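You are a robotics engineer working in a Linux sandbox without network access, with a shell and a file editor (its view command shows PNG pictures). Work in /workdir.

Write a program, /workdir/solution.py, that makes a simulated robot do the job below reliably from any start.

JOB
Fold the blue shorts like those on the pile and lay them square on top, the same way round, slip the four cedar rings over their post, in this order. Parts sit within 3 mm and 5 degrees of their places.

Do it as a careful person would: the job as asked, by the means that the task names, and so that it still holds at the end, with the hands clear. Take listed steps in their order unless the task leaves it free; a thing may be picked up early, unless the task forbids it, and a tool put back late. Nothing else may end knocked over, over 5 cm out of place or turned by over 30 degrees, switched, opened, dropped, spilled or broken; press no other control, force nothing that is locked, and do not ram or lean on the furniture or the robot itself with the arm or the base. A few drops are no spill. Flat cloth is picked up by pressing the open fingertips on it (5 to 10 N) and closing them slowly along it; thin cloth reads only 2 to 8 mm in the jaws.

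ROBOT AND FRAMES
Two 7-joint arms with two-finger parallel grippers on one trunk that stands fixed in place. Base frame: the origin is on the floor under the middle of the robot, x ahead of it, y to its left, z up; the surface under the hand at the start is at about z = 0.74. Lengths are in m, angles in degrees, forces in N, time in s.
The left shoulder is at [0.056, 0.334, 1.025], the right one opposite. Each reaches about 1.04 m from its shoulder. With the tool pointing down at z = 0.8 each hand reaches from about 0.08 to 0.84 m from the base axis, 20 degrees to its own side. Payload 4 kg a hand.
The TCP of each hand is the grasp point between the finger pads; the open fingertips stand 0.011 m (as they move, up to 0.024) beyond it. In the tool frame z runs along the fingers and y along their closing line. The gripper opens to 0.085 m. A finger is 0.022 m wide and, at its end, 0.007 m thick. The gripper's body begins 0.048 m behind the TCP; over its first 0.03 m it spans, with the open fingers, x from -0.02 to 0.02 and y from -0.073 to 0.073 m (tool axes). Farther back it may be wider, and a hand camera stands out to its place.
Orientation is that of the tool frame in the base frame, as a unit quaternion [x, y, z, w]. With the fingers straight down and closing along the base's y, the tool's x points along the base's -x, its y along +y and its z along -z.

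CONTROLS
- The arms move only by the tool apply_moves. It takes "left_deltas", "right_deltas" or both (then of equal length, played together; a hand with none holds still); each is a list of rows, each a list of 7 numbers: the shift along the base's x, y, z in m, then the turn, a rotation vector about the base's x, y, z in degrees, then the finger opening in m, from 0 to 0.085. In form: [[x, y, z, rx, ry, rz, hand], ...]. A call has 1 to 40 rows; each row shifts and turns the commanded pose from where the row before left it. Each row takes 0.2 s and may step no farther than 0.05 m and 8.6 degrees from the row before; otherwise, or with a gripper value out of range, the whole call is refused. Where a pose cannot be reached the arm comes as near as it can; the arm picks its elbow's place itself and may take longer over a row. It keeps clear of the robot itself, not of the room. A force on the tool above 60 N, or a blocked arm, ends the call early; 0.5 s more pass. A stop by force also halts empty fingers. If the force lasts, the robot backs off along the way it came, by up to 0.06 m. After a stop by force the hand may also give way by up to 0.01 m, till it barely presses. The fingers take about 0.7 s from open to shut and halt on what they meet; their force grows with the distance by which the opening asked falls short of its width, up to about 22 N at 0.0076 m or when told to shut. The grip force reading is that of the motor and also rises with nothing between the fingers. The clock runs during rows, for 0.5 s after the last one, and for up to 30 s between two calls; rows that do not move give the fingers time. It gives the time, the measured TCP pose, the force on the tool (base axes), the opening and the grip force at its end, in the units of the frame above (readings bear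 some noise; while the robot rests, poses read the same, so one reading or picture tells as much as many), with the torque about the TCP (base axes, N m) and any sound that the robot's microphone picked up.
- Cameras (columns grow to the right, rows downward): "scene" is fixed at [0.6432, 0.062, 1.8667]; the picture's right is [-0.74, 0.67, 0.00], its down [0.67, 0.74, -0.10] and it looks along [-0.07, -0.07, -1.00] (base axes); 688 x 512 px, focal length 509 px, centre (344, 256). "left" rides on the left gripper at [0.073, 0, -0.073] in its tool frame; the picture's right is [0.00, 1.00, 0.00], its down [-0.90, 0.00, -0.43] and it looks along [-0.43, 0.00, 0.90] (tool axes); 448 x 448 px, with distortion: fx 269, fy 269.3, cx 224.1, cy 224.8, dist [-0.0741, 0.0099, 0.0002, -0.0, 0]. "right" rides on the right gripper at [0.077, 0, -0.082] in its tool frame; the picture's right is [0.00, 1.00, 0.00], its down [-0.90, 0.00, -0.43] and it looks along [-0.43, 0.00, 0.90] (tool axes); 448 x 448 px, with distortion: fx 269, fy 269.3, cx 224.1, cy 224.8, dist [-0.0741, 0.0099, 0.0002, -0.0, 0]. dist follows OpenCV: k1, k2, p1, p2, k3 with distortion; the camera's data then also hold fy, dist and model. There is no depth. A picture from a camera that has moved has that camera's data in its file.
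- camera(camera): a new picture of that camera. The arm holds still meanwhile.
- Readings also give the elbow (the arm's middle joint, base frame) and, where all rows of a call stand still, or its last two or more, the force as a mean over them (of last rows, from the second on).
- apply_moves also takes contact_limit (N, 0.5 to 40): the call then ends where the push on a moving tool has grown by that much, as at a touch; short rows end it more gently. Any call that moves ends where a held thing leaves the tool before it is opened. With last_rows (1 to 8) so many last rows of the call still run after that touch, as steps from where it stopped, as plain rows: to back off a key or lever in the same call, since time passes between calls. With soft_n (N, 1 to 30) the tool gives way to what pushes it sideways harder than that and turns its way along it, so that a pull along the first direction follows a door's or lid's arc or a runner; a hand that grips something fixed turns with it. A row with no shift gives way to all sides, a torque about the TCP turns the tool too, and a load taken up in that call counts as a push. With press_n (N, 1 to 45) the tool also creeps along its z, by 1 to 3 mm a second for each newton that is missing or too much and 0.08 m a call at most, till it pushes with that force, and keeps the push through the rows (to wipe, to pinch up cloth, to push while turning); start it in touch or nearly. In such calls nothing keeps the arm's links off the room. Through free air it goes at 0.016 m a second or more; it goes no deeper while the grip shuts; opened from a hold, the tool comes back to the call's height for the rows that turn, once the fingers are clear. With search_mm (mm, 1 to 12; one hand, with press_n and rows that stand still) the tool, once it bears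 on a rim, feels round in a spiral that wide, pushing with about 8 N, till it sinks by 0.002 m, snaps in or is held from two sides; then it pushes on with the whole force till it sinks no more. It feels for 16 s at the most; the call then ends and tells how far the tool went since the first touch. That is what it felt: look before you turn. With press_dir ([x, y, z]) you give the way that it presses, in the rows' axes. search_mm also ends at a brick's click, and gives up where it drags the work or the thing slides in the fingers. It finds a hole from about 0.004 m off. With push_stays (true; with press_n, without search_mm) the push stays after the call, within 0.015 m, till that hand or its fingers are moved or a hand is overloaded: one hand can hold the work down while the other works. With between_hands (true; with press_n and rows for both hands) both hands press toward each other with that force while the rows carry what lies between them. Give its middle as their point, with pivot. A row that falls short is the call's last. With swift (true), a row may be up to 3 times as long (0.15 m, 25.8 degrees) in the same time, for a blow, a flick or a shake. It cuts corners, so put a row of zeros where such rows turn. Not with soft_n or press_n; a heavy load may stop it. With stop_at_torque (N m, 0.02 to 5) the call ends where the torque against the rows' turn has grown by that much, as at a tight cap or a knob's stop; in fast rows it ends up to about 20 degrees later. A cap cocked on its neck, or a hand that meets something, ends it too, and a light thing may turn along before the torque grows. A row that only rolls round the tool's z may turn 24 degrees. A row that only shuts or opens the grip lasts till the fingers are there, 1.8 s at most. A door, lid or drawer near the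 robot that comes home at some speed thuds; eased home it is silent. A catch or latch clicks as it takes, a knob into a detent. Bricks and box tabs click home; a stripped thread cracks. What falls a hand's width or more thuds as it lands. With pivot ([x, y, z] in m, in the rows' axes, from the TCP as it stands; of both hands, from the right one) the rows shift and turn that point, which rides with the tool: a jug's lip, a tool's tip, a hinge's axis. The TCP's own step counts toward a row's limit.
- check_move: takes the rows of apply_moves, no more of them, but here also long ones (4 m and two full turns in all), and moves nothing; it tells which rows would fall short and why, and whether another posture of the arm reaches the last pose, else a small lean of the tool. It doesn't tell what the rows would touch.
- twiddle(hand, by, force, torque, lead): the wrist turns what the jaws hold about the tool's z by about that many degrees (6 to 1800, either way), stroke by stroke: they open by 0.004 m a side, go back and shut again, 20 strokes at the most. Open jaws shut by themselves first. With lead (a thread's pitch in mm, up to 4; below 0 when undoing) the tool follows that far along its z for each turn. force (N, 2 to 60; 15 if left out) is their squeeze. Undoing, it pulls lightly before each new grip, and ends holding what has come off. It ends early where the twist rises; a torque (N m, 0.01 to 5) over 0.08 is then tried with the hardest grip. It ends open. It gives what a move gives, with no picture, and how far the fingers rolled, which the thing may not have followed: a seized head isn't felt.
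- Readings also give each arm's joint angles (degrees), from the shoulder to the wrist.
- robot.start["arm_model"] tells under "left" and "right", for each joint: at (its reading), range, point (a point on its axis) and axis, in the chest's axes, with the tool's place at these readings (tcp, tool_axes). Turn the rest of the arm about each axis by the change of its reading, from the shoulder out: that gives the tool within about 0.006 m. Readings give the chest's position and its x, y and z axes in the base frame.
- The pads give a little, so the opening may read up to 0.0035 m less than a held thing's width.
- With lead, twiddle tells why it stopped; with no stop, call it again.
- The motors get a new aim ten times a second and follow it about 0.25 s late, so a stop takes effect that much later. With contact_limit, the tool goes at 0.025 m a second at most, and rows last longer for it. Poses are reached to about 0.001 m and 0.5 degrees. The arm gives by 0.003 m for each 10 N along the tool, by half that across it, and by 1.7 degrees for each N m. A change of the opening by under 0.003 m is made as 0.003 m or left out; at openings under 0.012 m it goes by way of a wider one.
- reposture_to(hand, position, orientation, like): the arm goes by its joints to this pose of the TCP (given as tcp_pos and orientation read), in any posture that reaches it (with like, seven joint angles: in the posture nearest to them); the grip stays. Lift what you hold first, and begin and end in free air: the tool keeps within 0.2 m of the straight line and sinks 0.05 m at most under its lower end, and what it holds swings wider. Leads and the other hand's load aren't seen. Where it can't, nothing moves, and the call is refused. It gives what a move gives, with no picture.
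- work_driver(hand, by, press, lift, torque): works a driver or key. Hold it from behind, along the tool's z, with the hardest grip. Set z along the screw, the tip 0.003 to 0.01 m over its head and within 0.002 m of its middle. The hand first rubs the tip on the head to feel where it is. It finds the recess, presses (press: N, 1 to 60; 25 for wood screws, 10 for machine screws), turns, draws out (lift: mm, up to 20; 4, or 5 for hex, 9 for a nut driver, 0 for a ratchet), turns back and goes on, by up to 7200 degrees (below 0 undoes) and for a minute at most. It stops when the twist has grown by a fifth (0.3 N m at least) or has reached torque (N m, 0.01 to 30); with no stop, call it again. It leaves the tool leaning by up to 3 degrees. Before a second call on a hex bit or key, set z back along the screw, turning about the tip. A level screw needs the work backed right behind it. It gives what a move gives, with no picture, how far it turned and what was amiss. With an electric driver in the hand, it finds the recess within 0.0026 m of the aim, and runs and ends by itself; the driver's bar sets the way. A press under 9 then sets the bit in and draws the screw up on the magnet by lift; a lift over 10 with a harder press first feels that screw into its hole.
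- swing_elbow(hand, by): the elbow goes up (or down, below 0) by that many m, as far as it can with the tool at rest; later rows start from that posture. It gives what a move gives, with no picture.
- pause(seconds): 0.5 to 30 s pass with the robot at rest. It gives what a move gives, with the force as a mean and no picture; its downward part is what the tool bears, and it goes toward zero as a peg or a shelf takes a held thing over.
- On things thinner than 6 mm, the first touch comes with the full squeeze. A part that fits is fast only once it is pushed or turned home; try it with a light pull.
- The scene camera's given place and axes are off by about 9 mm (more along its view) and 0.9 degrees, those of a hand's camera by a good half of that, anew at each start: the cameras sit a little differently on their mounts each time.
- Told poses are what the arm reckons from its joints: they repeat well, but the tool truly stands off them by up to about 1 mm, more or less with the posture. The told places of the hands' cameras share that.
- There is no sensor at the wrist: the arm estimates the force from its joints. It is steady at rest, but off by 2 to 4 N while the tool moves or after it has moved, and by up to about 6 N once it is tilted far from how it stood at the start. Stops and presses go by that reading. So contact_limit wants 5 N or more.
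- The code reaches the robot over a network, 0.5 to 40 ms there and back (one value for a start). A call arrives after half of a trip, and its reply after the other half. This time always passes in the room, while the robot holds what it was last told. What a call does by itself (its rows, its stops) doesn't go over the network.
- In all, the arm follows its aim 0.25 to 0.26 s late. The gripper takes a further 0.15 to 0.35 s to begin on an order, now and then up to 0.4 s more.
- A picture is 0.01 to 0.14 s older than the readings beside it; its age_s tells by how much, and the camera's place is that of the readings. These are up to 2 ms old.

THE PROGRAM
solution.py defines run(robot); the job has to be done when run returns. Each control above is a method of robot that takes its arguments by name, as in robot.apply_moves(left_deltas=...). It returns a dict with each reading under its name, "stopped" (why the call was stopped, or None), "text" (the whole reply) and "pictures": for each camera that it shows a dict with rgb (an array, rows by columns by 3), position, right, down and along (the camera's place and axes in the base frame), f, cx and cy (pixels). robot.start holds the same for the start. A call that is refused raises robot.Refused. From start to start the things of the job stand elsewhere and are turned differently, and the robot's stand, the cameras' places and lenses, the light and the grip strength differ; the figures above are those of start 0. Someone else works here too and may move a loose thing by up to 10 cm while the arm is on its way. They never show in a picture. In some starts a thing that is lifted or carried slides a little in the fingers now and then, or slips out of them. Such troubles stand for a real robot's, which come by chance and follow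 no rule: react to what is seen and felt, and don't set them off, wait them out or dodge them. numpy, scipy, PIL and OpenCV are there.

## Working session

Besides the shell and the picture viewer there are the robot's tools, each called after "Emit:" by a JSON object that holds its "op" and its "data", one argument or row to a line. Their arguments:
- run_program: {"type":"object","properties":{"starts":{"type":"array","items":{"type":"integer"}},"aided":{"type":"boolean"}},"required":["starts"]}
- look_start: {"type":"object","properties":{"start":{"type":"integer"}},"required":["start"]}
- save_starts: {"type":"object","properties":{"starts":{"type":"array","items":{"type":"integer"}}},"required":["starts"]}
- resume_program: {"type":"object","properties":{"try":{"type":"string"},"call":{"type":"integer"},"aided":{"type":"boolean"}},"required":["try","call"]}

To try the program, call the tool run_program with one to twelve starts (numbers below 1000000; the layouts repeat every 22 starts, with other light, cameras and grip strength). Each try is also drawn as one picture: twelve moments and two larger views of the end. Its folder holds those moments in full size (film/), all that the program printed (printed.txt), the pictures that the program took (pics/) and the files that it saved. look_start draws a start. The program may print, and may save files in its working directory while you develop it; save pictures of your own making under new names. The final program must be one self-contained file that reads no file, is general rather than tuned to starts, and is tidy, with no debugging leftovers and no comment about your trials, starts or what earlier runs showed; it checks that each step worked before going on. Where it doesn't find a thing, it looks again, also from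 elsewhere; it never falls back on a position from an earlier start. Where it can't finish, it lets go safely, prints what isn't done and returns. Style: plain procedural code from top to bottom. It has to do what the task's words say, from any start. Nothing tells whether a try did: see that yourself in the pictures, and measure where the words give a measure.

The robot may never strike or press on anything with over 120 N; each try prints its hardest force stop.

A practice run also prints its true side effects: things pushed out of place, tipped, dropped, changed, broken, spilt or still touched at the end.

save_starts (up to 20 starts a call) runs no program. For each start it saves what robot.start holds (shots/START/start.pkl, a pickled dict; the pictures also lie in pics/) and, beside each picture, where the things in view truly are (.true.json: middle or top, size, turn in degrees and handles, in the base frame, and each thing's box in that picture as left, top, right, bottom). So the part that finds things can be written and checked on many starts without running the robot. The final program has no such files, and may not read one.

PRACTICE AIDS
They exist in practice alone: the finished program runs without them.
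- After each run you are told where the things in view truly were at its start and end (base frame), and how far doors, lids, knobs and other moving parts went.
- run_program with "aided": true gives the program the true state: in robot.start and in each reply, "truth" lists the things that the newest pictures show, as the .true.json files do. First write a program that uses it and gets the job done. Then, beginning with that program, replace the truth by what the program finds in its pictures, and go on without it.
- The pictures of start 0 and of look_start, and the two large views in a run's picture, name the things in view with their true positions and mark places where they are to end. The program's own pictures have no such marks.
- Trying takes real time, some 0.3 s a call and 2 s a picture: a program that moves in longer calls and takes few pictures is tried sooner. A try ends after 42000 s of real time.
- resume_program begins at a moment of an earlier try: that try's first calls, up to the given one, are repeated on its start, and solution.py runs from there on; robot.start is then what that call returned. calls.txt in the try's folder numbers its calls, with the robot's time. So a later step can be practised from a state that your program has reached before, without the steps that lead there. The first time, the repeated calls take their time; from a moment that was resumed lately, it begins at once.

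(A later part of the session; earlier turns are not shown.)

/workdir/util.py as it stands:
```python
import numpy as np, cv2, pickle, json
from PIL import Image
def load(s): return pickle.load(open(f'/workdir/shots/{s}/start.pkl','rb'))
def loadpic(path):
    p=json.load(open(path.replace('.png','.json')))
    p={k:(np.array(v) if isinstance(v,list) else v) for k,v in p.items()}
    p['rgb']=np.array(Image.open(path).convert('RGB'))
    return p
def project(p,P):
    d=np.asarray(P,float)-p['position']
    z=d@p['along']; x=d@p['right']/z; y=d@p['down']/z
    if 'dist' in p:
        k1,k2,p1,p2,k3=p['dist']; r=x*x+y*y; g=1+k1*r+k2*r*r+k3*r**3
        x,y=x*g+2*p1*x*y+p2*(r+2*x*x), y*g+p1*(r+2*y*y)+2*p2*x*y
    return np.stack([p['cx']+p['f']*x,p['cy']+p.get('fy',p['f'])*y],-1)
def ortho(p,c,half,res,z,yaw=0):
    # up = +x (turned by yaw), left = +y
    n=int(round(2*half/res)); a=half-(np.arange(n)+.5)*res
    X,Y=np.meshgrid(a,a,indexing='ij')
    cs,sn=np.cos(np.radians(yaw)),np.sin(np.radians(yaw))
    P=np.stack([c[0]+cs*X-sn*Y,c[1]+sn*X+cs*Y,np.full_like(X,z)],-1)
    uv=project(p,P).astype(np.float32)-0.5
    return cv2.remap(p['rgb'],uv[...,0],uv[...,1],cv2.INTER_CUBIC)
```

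View /workdir/v/a.png

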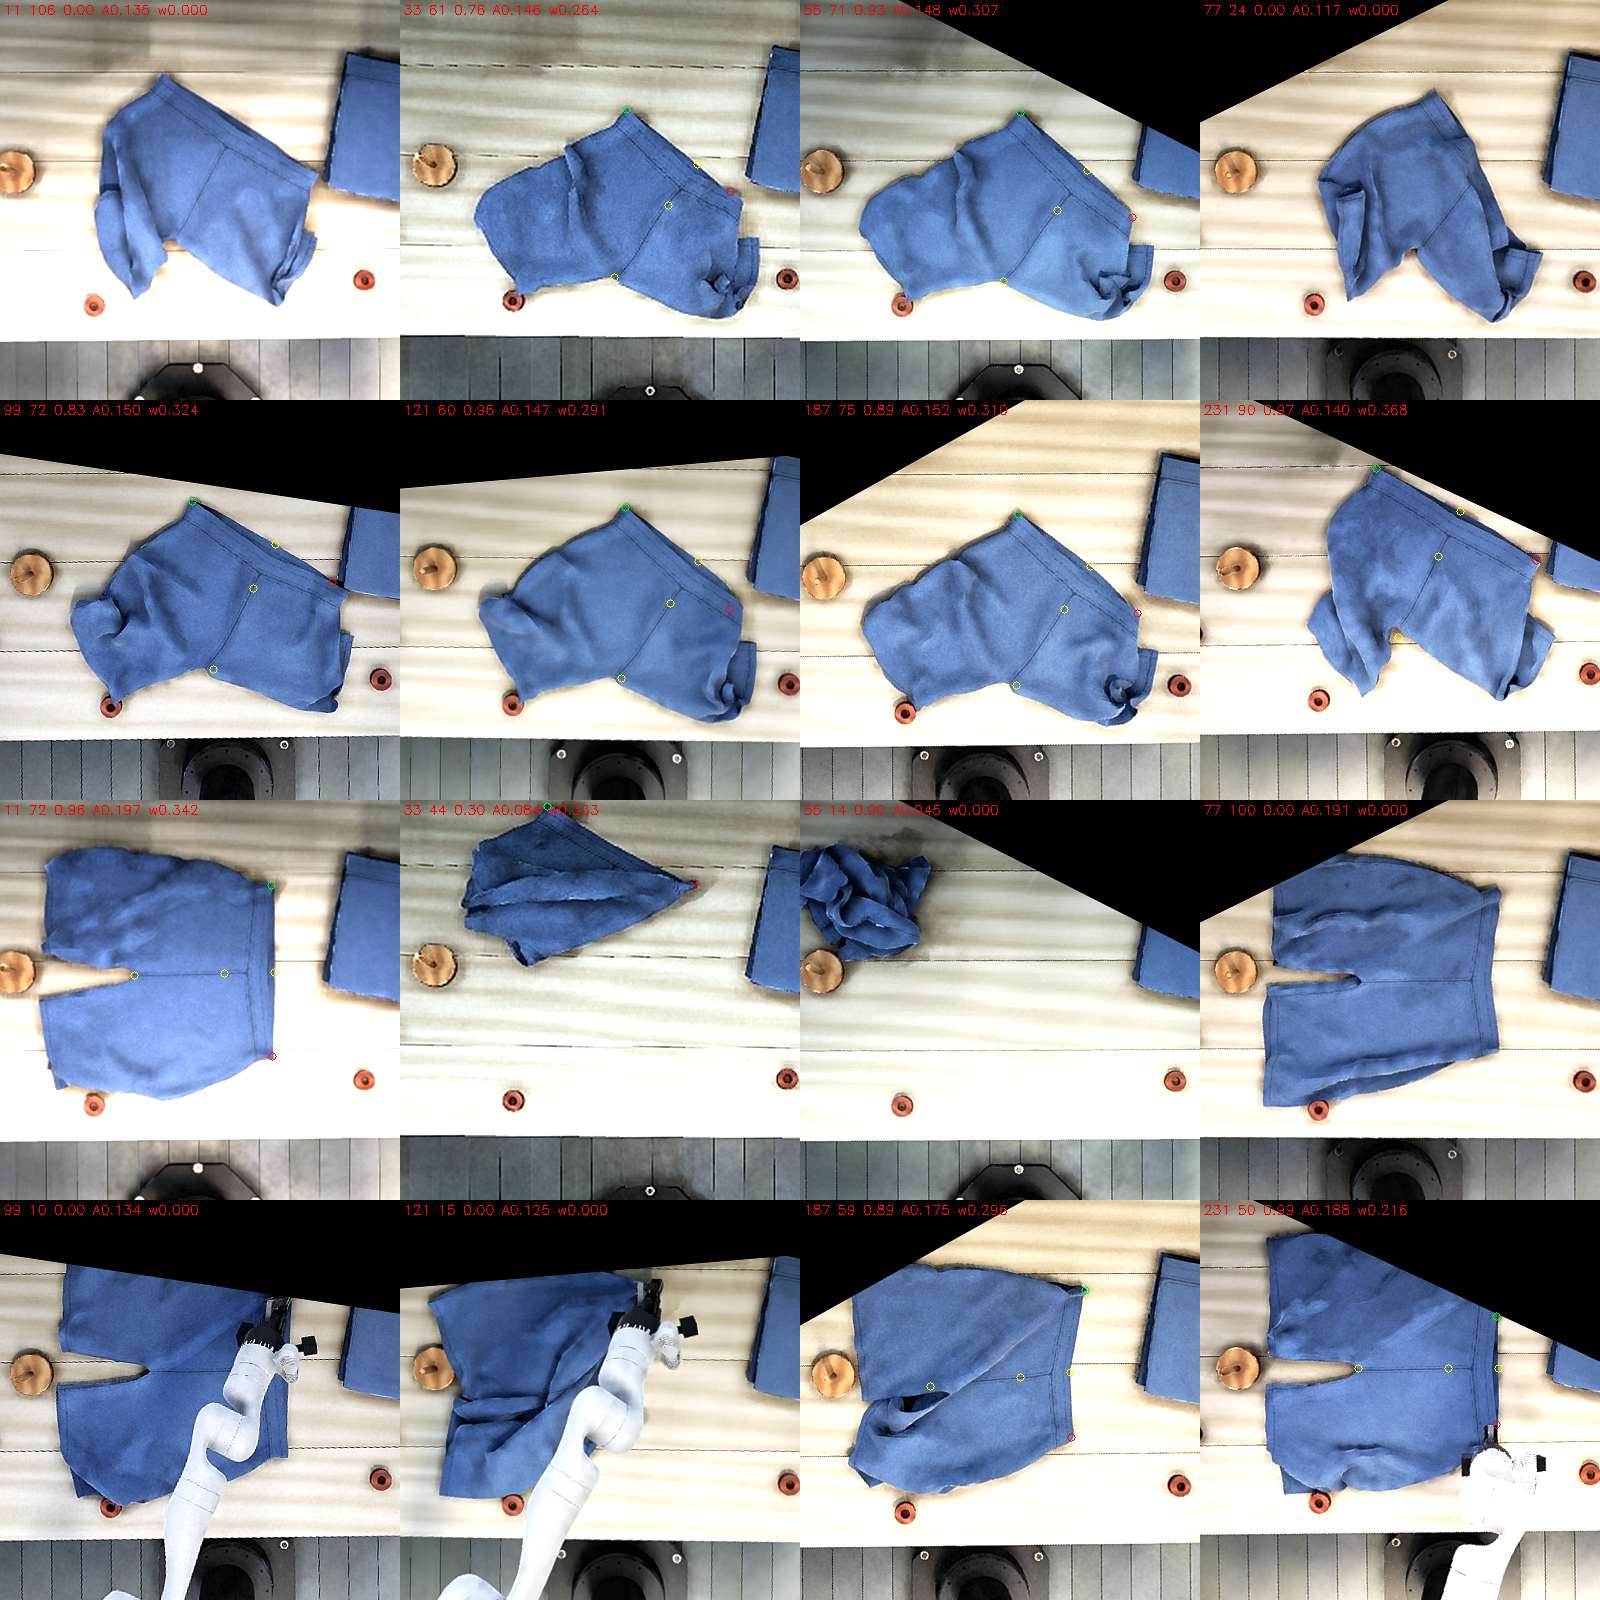

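```bash
cd /workdir; ls; wc -l src/*.py; cat src/m.py
```

```text
fake.py
lay.py
mk.sh
mont.py
mos.py
pics
piles.pkl
runs
shots
show.py
solution.py
src
start0
t1.py
t2.py
tab.py
util.py
v
   45 src/a1.py
   56 src/base0.py
   68 src/base1.py
   22 src/base2.py
  104 src/c.py
   13 src/e1.py
   23 src/e2.py
   15 src/e3.py
   20 src/e4.py
   27 src/e5.py
   31 src/e6.py
   33 src/e7.py
   43 src/e8.py
  131 src/e9.py
  231 src/m.py
  141 src/p.py
 1003 total
import cv2
import numpy as np
from scipy.ndimage import gaussian_filter1d
from scipy.optimize import least_squares, minimize
from scipy.spatial.transform import Rotation

TABLE = 0.74
UP = np.array([0.0, 0.0, 1.0])
HANDS = ("left", "right")
SIDE = {"left": 1, "right": -1}
UPPER_ARM, FOREARM, WRIST = 0.4208, 0.3143, 0.3095
RING_RADIUS, RING_THICKNESS, POST_RADIUS, POST_HEIGHT = 0.021, 0.015, 0.042, 0.085
CELL = 0.002
now = {}


# ---------------------------------------------------------------- geometry

def unit(v):
    v = np.asarray(v, float)
    return v / np.linalg.norm(v)


def way(degrees):
    return np.array([np.cos(np.radians(degrees)), np.sin(np.radians(degrees)), 0.0])


def heading(v):
    return np.degrees(np.arctan2(v[1], v[0]))


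def wrap(degrees):
    return (degrees + 180) % 360 - 180


def at(p, z=0.0):
    return np.array([p[0], p[1], z])


def leftward(v):
    return np.array([-v[1], v[0], 0.0])


def span(a, b):
    return np.hypot(a[0] - b[0], a[1] - b[1])


def frame(z, x):
    z = unit(z)
    x = unit(x - z * (x @ z))
    return Rotation.from_matrix(np.stack([x, np.cross(z, x), z], 1))


def turn(axis, degrees):
    return Rotation.from_rotvec(unit(axis) * np.radians(degrees))


# ---------------------------------------------------------------- arms

def shoulder(hand):
    return now["shoulder"][hand]


def position(hand):
    return np.array(now["reading"][hand + "_tcp_pos"])


def orientation(hand):
    return Rotation.from_quat(now["reading"][hand + "_orientation"])


def gap(hand):
    return now["reading"][hand + "_finger_gap"]


def elbow_and_wrist(hand, p, z, swing=0):
    wrist = p - WRIST * z - shoulder(hand)
    reach = np.clip(np.linalg.norm(wrist), 0.2, UPPER_ARM + FOREARM - 0.001)
    along = unit(wrist)
    out = SIDE[hand] * unit(leftward(along))
    up = SIDE[hand] * np.cross(along, out)
    base = (UPPER_ARM ** 2 - FOREARM ** 2 + reach ** 2) / (2 * reach)
    rise = np.sqrt(UPPER_ARM ** 2 - base ** 2)
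    return base * along + rise * (np.cos(np.radians(swing)) * up + np.sin(np.radians(swing)) * out), wrist


def slack(hand, p, z):
    """How far (m) the tool at p, pointing along z, is inside the arm's limits."""
    elbow, wrist = elbow_and_wrist(hand, p, z, 0)
    reach = np.linalg.norm(wrist)
    bend = np.degrees(np.arccos(np.clip(unit(wrist - elbow) @ z, -1, 1)))
    return min(UPPER_ARM + FOREARM - 0.012 - reach, reach - 0.29, (110 - bend) / 300)


def posture(hand, p, rotation):
    """Joint angles for this pose with the elbow up and a little out."""
    elbow, wrist = elbow_and_wrist(hand, p, rotation.apply(UP))
    upper, fore = unit(elbow), unit(wrist - elbow)
    bend = np.degrees(np.arccos(upper @ fore))
    upper_frame = frame(upper, fore)
    a, b, c = upper_frame.as_euler("ZYZ", degrees=True)
    if abs(c) > 90:
        a, b, c = wrap(a + 180), -b, wrap(c + 180)
    rest = (upper_frame * turn([0, 1, 0], bend)).inv() * rotation * turn(UP, 180)
    d, e, f = rest.as_euler("ZYZ", degrees=True)
    if abs(d) > 90:
        d, e, f = wrap(d + 180), -e, wrap(f + 180)
    s = SIDE[hand]
    return [float(q) for q in (-s * a, b, s * c, bend, s * d, e, s * f)]


def leaning(hand, p, yaw, toward=None, least=0):
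    """Fingers down with the camera at this yaw, leaning no more than the reach needs."""
    toward = unit(at(p - shoulder(hand))) if toward is None else toward
    options = []
    for lean in np.radians(np.arange(least, 111, 2.0)):
        options.append((slack(hand, p, np.sin(lean) * toward - np.cos(lean) * UP), lean))
        if options[-1][0] > 0:
            break
    return turn(-leftward(toward), np.degrees(max(options)[1])) * frame(-UP, way(yaw))


def level(hand, p, closing, least=0):
    """Like leaning, but the fingers close level along the given heading."""
    toward = way(closing + 90)
    toward *= np.sign(toward @ (p - shoulder(hand)))
    return leaning(hand, p, heading(toward), toward, least)


def yaw_of(rotation):
    z = rotation.apply(UP)
    axis = np.cross(z, -UP)
    if np.linalg.norm(axis) > 1e-6:
        rotation = turn(axis, np.degrees(np.arccos(np.clip(-z[2], -1, 1)))) * rotation
    return heading(rotation.apply([1, 0, 0]))


def tip_length(opening):
    """How far the fingertips stand beyond the TCP."""
    return 0.024 - 0.93 * (0.057 - np.sqrt(0.057 ** 2 - (opening / 2 - 0.005) ** 2))


def tip_offset(rotation, opening):
    """From the TCP to the lowest point of the fingertips, midway between them."""
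    x, _, z = rotation.as_matrix().T
    return z * tip_length(opening) - x * 0.010 * np.clip(4 * x[2], -1, 1)


def move(ways, step=0.045, swing=8.0, **options):
    """Play waypoints (position, rotation, opening, least rows) for one or both hands. None keeps a value."""
    last = {h: (position(h), orientation(h), now["opening"][h]) for h in ways}
    rows = {h: [] for h in ways}
    for points in zip(*ways.values()):
        count, steps = 1, {}
        for h, point in zip(ways, points):
            point = (*point, None, None, None)
            goal = [old if new is None else new for old, new in zip(last[h], point)]
            shift, roll = goal[0] - last[h][0], (goal[1] * last[h][1].inv()).as_rotvec(degrees=True)
            count = max(count, np.linalg.norm(shift) / step, np.linalg.norm(roll) / swing, point[3] or 1)
            steps[h], last[h] = (shift, roll, last[h][2], goal[2]), goal
        count = int(np.ceil(count))
        for h, (shift, roll, first, final) in steps.items():
            for opening in np.linspace(first, final, count + 1)[1:]:
                rows[h].append([float(v) for v in (*shift / count, *roll / count, opening)])
    for first in range(0, len(rows[h]), 40):
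        part = {h: rows[h][first:first + 40] for h in ways}
        now["reading"] = now["robot"].apply_moves(**{h + "_deltas": part[h] for h in ways}, **options)
        now["opening"].update({h: part[h][-1][6] for h in ways})
        note("move", *ways)
        if now["reading"]["stopped"]:
            return False
    return True


def go(hand, p=None, rotation=None, opening=None, rows=None, **options):
    return move({hand: [(p, rotation, opening, rows)]}, **options)


def travel(hand, p, rotation):
    """Bring an empty hand through free air to a pose, in the usual posture."""
    robot = now["robot"]
    try:
        now["reading"] = robot.reposture_to(hand=hand, position=[float(v) for v in p],
                                            orientation=[float(v) for v in rotation.as_quat()],
                                            like=posture(hand, p, rotation))
        note("travel", hand, want=posture(hand, p, rotation))
    except robot.Refused as why:
        log("refused", hand, np.round(p, 3), why)
        go(hand, p, rotation)
    return np.linalg.norm(position(hand) - p) < 0.01


def rest(hand):
    p = shoulder(hand) + 0.40 * way(35 * SIDE[hand])
    if np.linalg.norm(position(hand) - p) > 0.01:
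        travel(hand, p, leaning(hand, p, 35 * SIDE[hand]))


def aim(eye, target, top):
    """The tool pose that puts the hand's camera at eye, looking at target, with top upward in its picture."""
    along = unit(target - eye)
    rotation = frame(along, top) * turn([0, 1, 0], 25.6)
    return eye - rotation.apply([0.075, 0, -0.078]), rotation


def begin(robot):
    start = robot.start
    chest = np.array(start["chest position"])
    now.update(robot=robot, reading=start, opening={}, shoulder={}, mount={h: np.zeros(6) for h in HANDS})
    for hand in HANDS:
        now["shoulder"][hand] = chest + start["arm_model"][hand]["point"][1] if "arm_model" in start else np.array([.057, .334 * SIDE[hand], 1.025])
        now["opening"][hand] = min(gap(hand), 0.085)


# ---------------------------------------------------------------- dev
import time, os, pickle
T0 = time.time()
def log(*a):
    with open("log.txt", "a") as f:
        print(*[np.round(x, 4).tolist() if isinstance(x, (np.ndarray, float)) else x for x in a], file=f)
def note(tag, *hands, want=None):
    r = now["reading"]
    extra = [l for l in r['text'].split('\n') if l and not l.startswith(('stops so far', 'left_', 'right_', 'chest', 'time_s')) and 'allow a turn' not in l]
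    log(f" {tag} t={r['time_s']} real={time.time()-T0:.0f}", *[f"{h[0]}:{np.round(r[h+'_tcp_pos'],3).tolist()} F{r[h+'_force']} g{r[h+'_finger_gap']} q{np.round(r[h+'_joint angles']).astype(int).tolist()}" for h in hands], '' if want is None else np.round(want).astype(int).tolist(), extra or '')
def snap(camera, tag):
    r = now["robot"].camera(camera=camera); p = dict(r["pictures"][camera]); now["n"] = now.get("n", 0) + 1
    for t in r.get("truth") or []:
        if t["name"] == "blue shorts": now["shorts"] = t
    pickle.dump(dict(pic=p, truth=r.get("truth"), camera=camera, tcp={h: position(h) for h in HANDS}, quat={h: orientation(h).as_quat() for h in HANDS}), open(f"s{now['n']:03d}_{tag}.pkl", "wb"))
    log("snap", now["n"], camera, tag)
    return p, r.get("truth") or []
```

```bash
cd /workdir; cat src/p.py src/c.py
```

```text
# ---------------------------------------------------------------- pictures

def mounted(picture, mount):
    """The camera's true place and axes (rows: right, down, along), given its mounting error."""
    axes = np.array([picture["right"], picture["down"], picture["along"]])
    return picture["position"] + mount[:3] @ axes, Rotation.from_rotvec(mount[3:]).as_matrix() @ axes


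def photo(hand, tag="x"):
    picture = dict(now["robot"].camera(camera=hand)["pictures"][hand]) if "snap" not in globals() else snap(hand, tag)[0]
    picture.update(hand=hand, gap=gap(hand))
    return picture


def colours(picture, points):
    """The picture's colours at a grid of points in the room, and where it shows them."""
    eye, axes = mounted(picture, now["mount"][picture["hand"]])
    ray = (points - eye) @ axes.T
    seen = ray[..., 2] > 0.55 * np.linalg.norm(ray, axis=-1)
    x, y = (np.where(seen, ray[..., k] / np.maximum(ray[..., 2], 1e-6), 0) for k in (0, 1))
    k1, k2, p1, p2, k3 = picture["dist"]
    r = x * x + y * y
    gain = 1 + k1 * r + k2 * r ** 2 + k3 * r ** 3
    column = picture["cx"] + picture["f"] * (x * gain + 2 * p1 * x * y + p2 * (r + 2 * x * x))
    row = picture["cy"] + picture["fy"] * (y * gain + p1 * (r + 2 * y * y) + 2 * p2 * x * y)
    height, width = picture["rgb"].shape[:2]
    seen &= (column > 2) & (column < width - 2) & (row > 2) & (row < height - 2)
    middle = abs(column - picture["cx"]) < 56
    seen &= row < np.where(middle, 370 if picture["gap"] > 0.08 else picture.get("limit", 215), picture.get("limit", 252))
    rgb = cv2.remap(np.asarray(picture["rgb"], np.float32), (column - 0.5).astype(np.float32),
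                    (row - 0.5).astype(np.float32), cv2.INTER_CUBIC)
    return np.maximum(rgb, 0), seen


def grid(centre, half, cell):
    """A level square of points; rows run along x and columns along y."""
    steps = np.arange(-half, half, cell)
    return centre + np.stack(np.broadcast_arrays(steps[:, None], steps[None, :], 0.0), -1)


def tint(rgb, weights):
    return rgb @ np.float32(weights) / (rgb.sum(-1) + 20)


def disk(radius, cell):
    size = 2 * int(round(radius / cell)) + 1
    return cv2.getStructuringElement(cv2.MORPH_ELLIPSE, (size, size))


def opened(mask, radius, cell):
    return cv2.morphologyEx(mask.astype(np.uint8), cv2.MORPH_OPEN, disk(radius, cell)) > 0


def closed(mask, radius, cell):
    return cv2.morphologyEx(mask.astype(np.uint8), cv2.MORPH_CLOSE, disk(radius, cell)) > 0


def blobs(mask, least):
    """The connected parts of a mask with at least so many cells, the largest first."""
    count, labels, stats, _ = cv2.connectedComponentsWithStats(mask.astype(np.uint8))
    return [labels == k for k in sorted(range(1, count), key=lambda k: -stats[k, 4]) if stats[k, 4] >= least]


# ---------------------------------------------------------------- rings and post

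def round_edge(picture, rough, radius):
    """Fit the outline of a level wooden disk, as thick as a ring, near a rough centre. None if it does not fit."""
    eye, _ = mounted(picture, now["mount"][picture["hand"]])
    rays = np.array([way(a) for a in range(0, 360, 6)])
    centre, grown = np.array(rough, float), 0.0
    for width in (0.009, 0.004):
        slant = at(centre - eye) / (eye[2] - centre[2]) * RING_THICKNESS / 2
        offsets = np.linspace(-width, width, 41)
        reach = radius + grown + abs(rays @ slant)
        rgb, seen = colours(picture, centre + (reach[:, None] + offsets)[..., None] * rays[:, None])
        warm = cv2.GaussianBlur(rgb @ np.float32([2, -1, -1]), (9, 1), 0)
        drop = warm[:, :-4] - warm[:, 4:]
        good = seen.all(1) & (drop.max(1) > 0.3 * np.median(drop.max(1)))
        if good.sum() < 36:
            return None
        found, design = offsets[2:-2][drop.argmax(1)][good], np.c_[rays[good, :2], np.ones(good.sum())]
        fit = least_squares(lambda v: design @ v - found, np.zeros(3), loss="cauchy", f_scale=0.0005)
        centre += at(fit.x)
        grown += fit.x[2]
    return centre if np.median(abs(fit.fun)) < 0.0012 and abs(grown) < 0.2 * radius else None


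def wooden_things(picture, centre, half):
    """The rings and posts that a picture shows on the table around a point."""
    cell = 0.002
    points = grid(at(centre, TABLE + RING_THICKNESS / 2), half, cell)
    rgb, seen = colours(picture, points)
    if not seen.any():
        return [], []
    rgb = cv2.GaussianBlur(rgb, (0, 0), 1)
    warm, red = tint(rgb, [1, 0, -1]), tint(rgb, [1, -2, 1])
    wood = seen & (warm > np.percentile(warm[seen], 70) + 0.07) & (warm > 0.08)
    posts = [round_edge(picture, points[blob].mean(0), POST_RADIUS)
             for blob in blobs(opened(closed(wood, 0.006, cell), 0.03, cell), 1)]
    rings = [round_edge(picture, points[blob].mean(0), RING_RADIUS)
             for blob in blobs(opened(closed(wood & (red > 0.08), 0.012, cell), 0.012, cell), 1)]
    posts = [p for p in posts if p is not None]
    return [r for r in rings if r is not None and all(span(r, p) > 0.05 for p in posts)], posts


def sighting(picture, point):
    """The ray to a point in the camera's own axes, which no later calibration changes."""
    eye, axes = mounted(picture, now["mount"][picture["hand"]])
    return picture, axes @ (point - eye)


def on_table(seen, mount):
    eye, axes = mounted(seen[0], mount)
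    ray = seen[1] @ axes
    return eye + ray * (TABLE + RING_THICKNESS / 2 - eye[2]) / ray[2]


def groups(points, within):
    """Indices of the points that lie together, the largest group first."""
    found = []
    for k, p in enumerate(points):
        near = [g for g in found if span(p, np.mean([points[j] for j in g], 0)) < within]
        near[0].append(k) if near else found.append([k])
    return sorted(found, key=len, reverse=True)


def calibrate(hand, sightings):
    """Find the camera's mounting error with which all sightings of each thing fall on one spot."""
    same = [g for g in groups([on_table(s, now["mount"][hand]) for s in sightings], 0.03) if len(g) > 1]

    def misses(mount):
        spots = np.array([on_table(s, mount)[:2] for s in sightings])
        weights = np.array([1 / (0.0002 + 0.002 * s[1] @ s[1]) for s in sightings])[:, None]
        apart = [(spots[g] - np.average(spots[g], 0, weights[g, 0] ** 2)) * weights[g] for g in same]
        return np.concatenate([np.concatenate(apart).ravel(), mount / [0.005, 0.005, 0.015, 0.008, 0.008, 0.008]])

    if same:
        rough = least_squares(misses, np.zeros(6), loss="soft_l1", x_scale=0.005).x
        now["mount"][hand] = least_squares(misses, rough, loss="cauchy", f_scale=2, x_scale=0.005).x


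# ---------------------------------------------------------------- reading the cloth

def blue(rgb):
    return tint(cv2.GaussianBlur(rgb, (0, 0), 0.7), [-1, 0, 1])


def sample(view, name, points):
    cells = np.atleast_3d((points[..., :2] - view["points"][0, 0, :2]) / CELL).astype(np.float32)
    cells = cells.reshape(-1, points.shape[-2] if points.ndim > 1 else 1, 2)
    return cv2.remap(view[name].astype(np.float32), cells[..., 1], cells[..., 0], cv2.INTER_LINEAR).reshape(points.shape[:-1])


def outline(view):
    """Evenly spaced points round the cloth, anticlockwise."""
    found = cv2.findContours(view["mask"].astype(np.uint8), cv2.RETR_EXTERNAL, cv2.CHAIN_APPROX_NONE)[0]
    cells = max(found, key=len)[:, 0]
    points = gaussian_filter1d(view["points"][cells[:, 1], cells[:, 0]], 1, axis=0, mode="wrap")
    if np.cross(points, np.roll(points, -1, 0))[:, 2].sum() < 0:
        points = points[::-1]
    points = np.vstack([points, points[:1]])
    run = np.r_[0, np.cumsum(np.linalg.norm(np.diff(points, axis=0), axis=1))]
    return np.stack([np.interp(np.arange(0, run[-1], CELL), run, points[:, k]) for k in range(3)], 1)


def bends(edge, reach):
    """How sharply the outline turns at each point: above zero at corners, below in notches."""
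    n = int(reach / CELL)
    before, after = edge - np.roll(edge, n, 0), np.roll(edge, -n, 0) - edge
    return np.degrees(np.arctan2(np.cross(before, after)[:, 2], (before * after).sum(1)))


def inside_corner(edge, k, depth=0.024):
    """The point a little inside the outline's corner k."""
    return edge[k] + depth * unit(leftward(edge[(k + 12) % len(edge)] - edge[k - 12]))


def stitching(view, points, across):
    """How much each point looks like part of a thin dark line, with cloth equally bright on both sides."""
    middle = sample(view, "shade", points)
    a, b = (sample(view, "shade", points + side * 0.005 * across) for side in (1, -1))
    return np.clip((np.minimum(a, b) - middle - 0.25 * abs(a - b)) / 0.05, -0.3, 1)


def find_waist(view):
    """The stretch of the outline with the waistband's seam behind it: its two end corners, or None."""
    edge = view["edge"]
    count = len(edge)
    inward = np.cross(UP, np.roll(edge, -12, 0) - np.roll(edge, 12, 0))
    inward /= np.linalg.norm(inward, axis=1)[:, None]
    depths = np.arange(0.03, 0.068, 0.001)
    smooth = gaussian_filter1d(edge, 4, axis=0, mode="wrap")
    gain = stitching(view, smooth[:, None] + depths[:, None] * inward[:, None], inward[:, None]) - 0.35
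    gain -= (abs(bends(edge, 0.025)) > 35)[:, None]
    total, begun = np.zeros(len(depths)), np.zeros(len(depths), int)
    best, rows = (0, 0, 0), np.arange(len(depths))
    for k in range(count + count // 3):
        source = np.clip(rows + np.array([[0], [-1], [1]]), 0, len(depths) - 1)
        options = total[source] - np.array([[0], [0.25], [0.25]])
        begun = np.where(options.max(0) > 0, begun[source[options.argmax(0), rows]], k)
        total = np.maximum(options.max(0), 0) + gain[k % count]
        best = max(best, (total.max(), begun[total.argmax()], k))
    score, first, last = best
    view["score"] = score
    if score < 12:
        return None
    sharp, ends = bends(edge, 0.016), []
    for k, sense in ((first, -1), (last, 1)):
        ahead = (k + sense * np.arange(-5, 110)) % count
        start = np.argmax(abs(sharp[ahead]) > 38)
        ahead = ahead[start:start + 12]
        ends.append(ahead[abs(sharp[ahead]).argmax()])
    return ends if 0.2 < span(edge[ends[0]], edge[ends[1]]) < 0.42 else None


def find_seam(view, ends):
    """Where the middle seam meets the waist's edge and which way it runs, or None."""
    edge = view["edge"]
    a, b = edge[ends[0]], edge[ends[1]]
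    along = unit(b - a)
    best = (0.3, None)
    for angle in np.arange(-20, 20.1, 1.0):
        down = way(heading(along) + 90 + angle)
        starts = a + np.arange(0.08, span(a, b) - 0.05, 0.001)[:, None] * along
        score = stitching(view, starts[:, None] + np.arange(0.05, 0.17, CELL)[:, None] * down, leftward(down)).mean(1)
        best = max(best, (score.max(), (starts[score.argmax()], down)), key=lambda b: b[0])
    view["seamscore"] = best[0]
    if best[1] is None:
        return None
    start, down = best[1]
    return leave(view, start + 0.06 * down, -down), down


def leave(view, start, direction):
    """Where a line from a point on the cloth leaves it."""
    line = start + np.arange(0, 0.6, 0.001)[:, None] * direction
    return line[np.argmax(sample(view, "mask", line) < 0.5)]


def read_cloth(points, rgb, mask):
    view = dict(points=points, mask=mask, shade=np.log(cv2.GaussianBlur(rgb.sum(-1), (0, 0), 0.5) + 20), rgb=rgb)
    view.update(edge=outline(view), middle=points[mask].mean(0), area=mask.sum() * CELL ** 2)
    return view
```

```bash
cd /workdir; cat src/a1.py; cat tab.py; cat t2.py; cat fake.py; cat mos.py
```

```text
def run(robot):
    begin(robot); T = {}
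    def take(c, tag):
        p, tr = snap(c, tag)
        for t in tr: T[(t['name'], round(t['centre'][0], 2), round(t['centre'][1], 2), round(t['centre'][2], 2))] = t
        return tr
    for h in HANDS: rest(h)
    take('scene', 'scene')
    for h in HANDS:
        s = SIDE[h]
        for a, r, z, far, roll in ((60, .40, 1.25, .62, 30), (20, .42, 1.25, .66, -40), (-15, .46, 1.25, .70, 40), (-45, .46, 1.22, .72, -20)):
            eye = at(shoulder(h) + r * way(a * s), z)
            travel(h, *aim(eye, at(shoulder(h) + far * way(a * s), TABLE), way((a + roll) * s))); take(h, 'survey')
        rest(h)
    things = lambda n: [t for k, t in T.items() if k[0] == n]
    near = lambda p: min(HANDS, key=lambda h: span(p, shoulder(h)))
    piles = things('folded shorts'); log('PILES', piles)
    post = np.array(things('ring post')[0]['centre']); rings = [np.array(t['centre']) for t in things('cedar ring')]
    if piles:
        top = max(piles, key=lambda t: t['centre'][2]); c = np.array(top['centre']); h = near(c); e = unit(at(c - shoulder(h))); d = span(c, shoulder(h))
        for back, z in ((max(.03, d - .78), 1.15), (max(.15, d - .65), 1.10)):
            travel(h, *aim(at(c - e * back, z), c, e)); take(h, 'pile')
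        A = way(top['yaw'] + 90); p = at(c - A * .18, TABLE + .003); R = leaning(h, at(p, .8), heading(A), least=25)
        if min(span(p, r) for r in rings) > .05:
            travel(h, p - tip_offset(R, 0) + UP * .12, R); go(h, opening=0); go(h, p - tip_offset(R, 0)); go(h, position(h) + A * .075, contact_limit=14); go(h, position(h) - A * .02); go(h, position(h) + UP * .12, opening=.085)
            travel(h, *aim(at(c - e * max(.03, d - .78), 1.15), c, e)); log('PUSHED', [t for t in take(h, 'pushed') if t['name'] == 'folded shorts'])
        rest(h)
    h = near(post)
    for k, ring in enumerate(sorted(rings, key=lambda r: span(r, post))[:2]):
        far = max((ring, post), key=lambda p: span(p, shoulder(h))); hd = lambda p: heading(p - shoulder(h))
        lean = max(np.degrees(np.arccos(min(1, -level(h, at(p, z), hd(p) + 90).apply(UP)[2]))) for p in (ring, post) for z in (.76, .89))
        R = level(h, at(ring, .76), hd(ring) + 90, lean); x, _, z = R.as_matrix().T
        off = z * (tip_length(.042) - .010); off[2] = tip_offset(R, .042)[2] + .0055
        log('ring', ring, 'lean', lean)
        travel(h, ring - off + UP * .12, R); tr = take(h, 'ring')
        ring = min((np.array(t['centre']) for t in tr if t['name'] == 'cedar ring'), key=lambda p: span(p, ring)); ring[2] = .7475
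        move({h: [(ring - off + UP * .03, R, .065), (ring - off, R, .065, 2), (None, None, .03, 1)]}); go(h, position(h) + UP * .105); take(h, 'held')
        Q = turn(UP, wrap(hd(post) - hd(ring))); R = Q * R; off = Q.apply(off); e = way(hd(post))
        go(h, at(post, .85) - off - e * .04, R); tr = take(h, 'nearpost'); post = [np.array(t['centre']) for t in tr if t['name'] == 'ring post'][0]
        log('TRUTH', tr)
        go(h, at(post, .838) - off); take(h, 'over')
        ok = go(h, at(post, .80) - off, contact_limit=6); take(h, 'on')
        if ok: go(h, at(post, .778 + .015 * k) - off, contact_limit=6); go(h, opening=.065); go(h, position(h) + UP * .12)
        else: go(h, position(h) + UP * .02); break
        log('AFTER', [t for t in take(h, 'done') if span(t['centre'], post) < .05])
from util import *
ZT=.74
def sample(p,P):
    d=P-p['position']; front=(d@p['along'])>.55*np.linalg.norm(d,axis=-1)
    uv=project(p,np.where(front[...,None],P,p['position']+p['along'])).astype(np.float32)-.5
    h,w=p['rgb'].shape[:2]
    ok=front&(uv[...,0]>1)&(uv[...,0]<w-2)&(uv[...,1]>1)&(uv[...,1]<h-2)
    return cv2.remap(p['rgb'],uv[...,0],uv[...,1],cv2.INTER_LINEAR).astype(np.float32),ok
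def wood(rgb):
    s=rgb.sum(-1)+30
    return np.clip((rgb[...,0]-rgb[...,2])/s*25,-1,1.5)+np.log(s)
def edge_scores(pics,n,offs,along):
    t=np.array([-n[1],n[0]])
    P=offs[:,None,None]*n+along[None,:,None]*t; P=np.dstack([P,np.full(P.shape[:2],ZT)])
    tot=np.zeros(len(offs))
    for p in pics:
        rgb,ok=sample(p,P); w=wood(rgb); ok&=rgb.max(-1)>45
        g=np.zeros_like(w); g[2:-2]=np.where(ok[4:]&ok[:-4],np.clip(w[4:]-w[:-4],-.6,.6),0)
        tot+=g.sum(1)
    return tot
def front_edge(pics):
    best=(-1,)
    offs=np.arange(.3,.62,.004)
    for a in np.arange(-70,70.1,1.):
        n=np.array([np.cos(np.radians(a)),np.sin(np.radians(a))])
        sc=edge_scores(pics,n,offs,np.arange(-.7,.7,.02)); sc=np.convolve(sc,[1,2,3,2,1],'same')
        k=sc.argmax()
        if sc[k]>best[0]: best=(sc[k],a,offs[k])
    return best
if __name__=='__main__':
  for s in range(24):
    pics=list(load(s)['pictures'].values())
    sc,a,u0=front_edge(pics)
    n=np.array([np.cos(np.radians(a)),np.sin(np.radians(a))]); t=np.array([-n[1],n[0]])
    ends=[]
    for sg in (1,-1):
        offs=np.arange(-1.3,-.3,.004); e=edge_scores(pics,sg*t,offs,-sg*(u0+np.arange(.02,.6,.02))); k=e.argmax(); ends.append((round(sg*offs[k],3),round(e[k],1)))
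    T=json.load(open(f'shots/{s}/pics/000_scene.true.json'))['things']
    pile=None
    for c in ('scene','right','left'):
        for x in json.load(open(f'shots/{s}/pics/000_{c}.true.json'))['things']:
            if x['name']=='folded shorts' and x['centre'][2]>.76: pile=x
    f=lambda p:(round(float(np.dot(p[:2],n)-u0),2),round(float(np.dot(p[:2],t)),2))
    print(s,int(sc),a,round(u0,3),[(float(x),float(y)) for x,y in ends],'heap',f(T[0]['centre']),'post',f(T[1]['centre']),'pile',pile and (f(pile['centre']),pile['yaw']+90-a))
from fake import module
from mos import *
m=module(); m.now['mount']={'scene':np.zeros(6)}
def view_of(f,c=(.7,.05)):
    p=loadpic(f); p.update(hand='scene',gap=0,limit=999,dist=np.zeros(5),fy=p['f'])
    pts=m.grid(m.at(c,.745),.4,m.CELL); rgb,seen=m.colours(p,pts); mask=m.opened(seen&(m.blue(rgb)>.085),.004,m.CELL)
    mask&=~((pts[...,1]<-.215-(pts[...,0]-.72)*.17)&(pts[...,0]>.68))
    return m.read_cloth(pts,rgb,m.blobs(mask,500)[0])
def draw(v,marks,text='',size=400):
    im=np.clip(v['rgb']*1.2,0,255).astype(np.uint8).copy(); px=lambda p:tuple(int(round(x)) for x in ((p[:2]-v['points'][0,0,:2])/m.CELL)[::-1])
    for p,c in marks: cv2.circle(im,px(p),4,c,1)
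    im=cv2.resize(np.ascontiguousarray(im[::-1,::-1]),(size,size),interpolation=cv2.INTER_AREA); cv2.putText(im,text,(3,14),0,.45,(255,0,0),1); return im
if __name__=='__main__':
  T=[]
  for k in (3,5):
    for s in (11,33,55,77,99,121,187,231):
        f=sorted(glob.glob(f'runs/015_start{s}/pics/*scene.png'))[k]; v=view_of(f); e=m.find_waist(v); M=[]
        if e:
            M=[(v['edge'][e[0]],(255,0,0)),(v['edge'][e[1]],(0,255,0))]; sm=m.find_seam(v,e)
            if sm: M+=[(sm[0]+sm[1]*d,(255,255,0)) for d in (0,.1,.28)]
        T.append(draw(v,M,f"{s} {v['score']:.0f} {v.get('seamscore',0):.2f} A{v['area']:.3f} w{m.span(M[0][0],M[1][0]) if e else 0:.3f}"))
  Image.fromarray(np.vstack([np.hstack(T[i:i+4]) for i in range(0,16,4)])).save('v/a.png')
# dry run with a kinematic stand-in, to catch Python errors before a long batch
import sys,os,pickle,json,glob,importlib.util,numpy as np,copy
from scipy.spatial.transform import Rotation as Rot
class Fake:
    class Refused(Exception): pass
    def __init__(s,st,truth=None):
        s.start=pickle.load(open(f'/workdir/shots/{st}/start.pkl','rb')); s.r={k:v for k,v in s.start.items() if k!='pictures'}; s.truth=truth; s.r['pictures']={}; s.r['text']=''
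    def apply_moves(s,left_deltas=None,right_deltas=None,swift=False,**kw):
        s.r=dict(s.r)
        if left_deltas and right_deltas: assert len(left_deltas)==len(right_deltas)
        for h,D in (('left',left_deltas),('right',right_deltas)):
            if not D: continue
            assert 1<=len(D)<=40
            for d in D:
                assert len(d)==7 and np.isfinite(d).all() and 0<=d[6]<=.085,d
                assert np.linalg.norm(d[:3])<=(.15 if swift else .05)+1e-9,d
                assert np.linalg.norm(d[3:6])<=(25.8 if swift else 8.6),d
                s.r[h+'_tcp_pos']=list(np.array(s.r[h+'_tcp_pos'])+d[:3]); s.r[h+'_orientation']=list((Rot.from_rotvec(d[3:6],degrees=True)*Rot.from_quat(s.r[h+'_orientation'])).as_quat()); s.r[h+'_finger_gap']=max(d[6],.008)
            n=len(D)
        s.r['time_s']=round(s.r['time_s']+.5+.2*n,1); return s.r
    def reposture_to(s,hand,position,orientation,like=None):
        s.r=dict(s.r); s.r[hand+'_tcp_pos']=position; s.r[hand+'_orientation']=orientation; s.r['time_s']+=3; return s.r
    def pause(s,seconds): return s.r
    def camera(s,camera): return {**s.r,'pictures':{camera:s.start['pictures'][camera]},'truth':s.truth() if callable(s.truth) else s.truth}
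def module():
    sp=importlib.util.spec_from_file_location('s','/workdir/solution.py'); m=importlib.util.module_from_spec(sp); sp.loader.exec_module(m); return m
def truth0(st): return [t for f in sorted(glob.glob(f'/workdir/shots/{st}/pics/*.true.json')) for t in json.load(open(f))['things']]
if __name__=='__main__':
    for k in map(int,sys.argv[1:]):
        d=f'/tmp/x_start{k}'; os.system(f'rm -rf {d}'); os.makedirs(d); os.chdir(d)
        module().run(Fake(k%22,truth0(k%22)))
from util import *
import glob,sys
def snaps(run,tag=''):
    return [pickle.load(open(f,'rb')) for f in sorted(glob.glob(f'{run}/s[0-9]*{tag}*.pkl'))]
def mosaic(S,c=(.6,0),half=1.1,res=.004):
    n=int(round(2*half/res)); a=half-(np.arange(n)+.5)*res; X,Y=np.meshgrid(a,a,indexing='ij'); P=np.stack([X+c[0],Y+c[1],np.full_like(X,.745)],-1)
    im=np.zeros((n,n,3),np.uint8); best=np.zeros((n,n))
    for s in S:
        p=s['pic']; d=P-p['position']; cs=(d@p['along'])/np.linalg.norm(d,axis=-1); o=ortho(p,c,half,res,.745); uv=project(p,P)
        ok=(cs>.6)&(uv[...,0]>2)&(uv[...,0]<445)&(uv[...,1]>2)&(uv[...,1]<300)
        w=ok/np.linalg.norm(d,axis=-1); m=w>best; im[m]=o[m]; best[m]=w[m]
    return im
if __name__=='__main__':
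    T=[]
    for s in sys.argv[2:]:
        im=mosaic(snaps(f'runs/{sys.argv[1]}_start{s}','survey'),res=.005)[70:-30].copy(); cv2.putText(im,s,(5,20),0,.7,(255,255,0),2); T.append(im)
    Image.fromarray(np.vstack([np.hstack(T[i:i+4]) for i in range(0,len(T),4)])).save('v/a.png')
```

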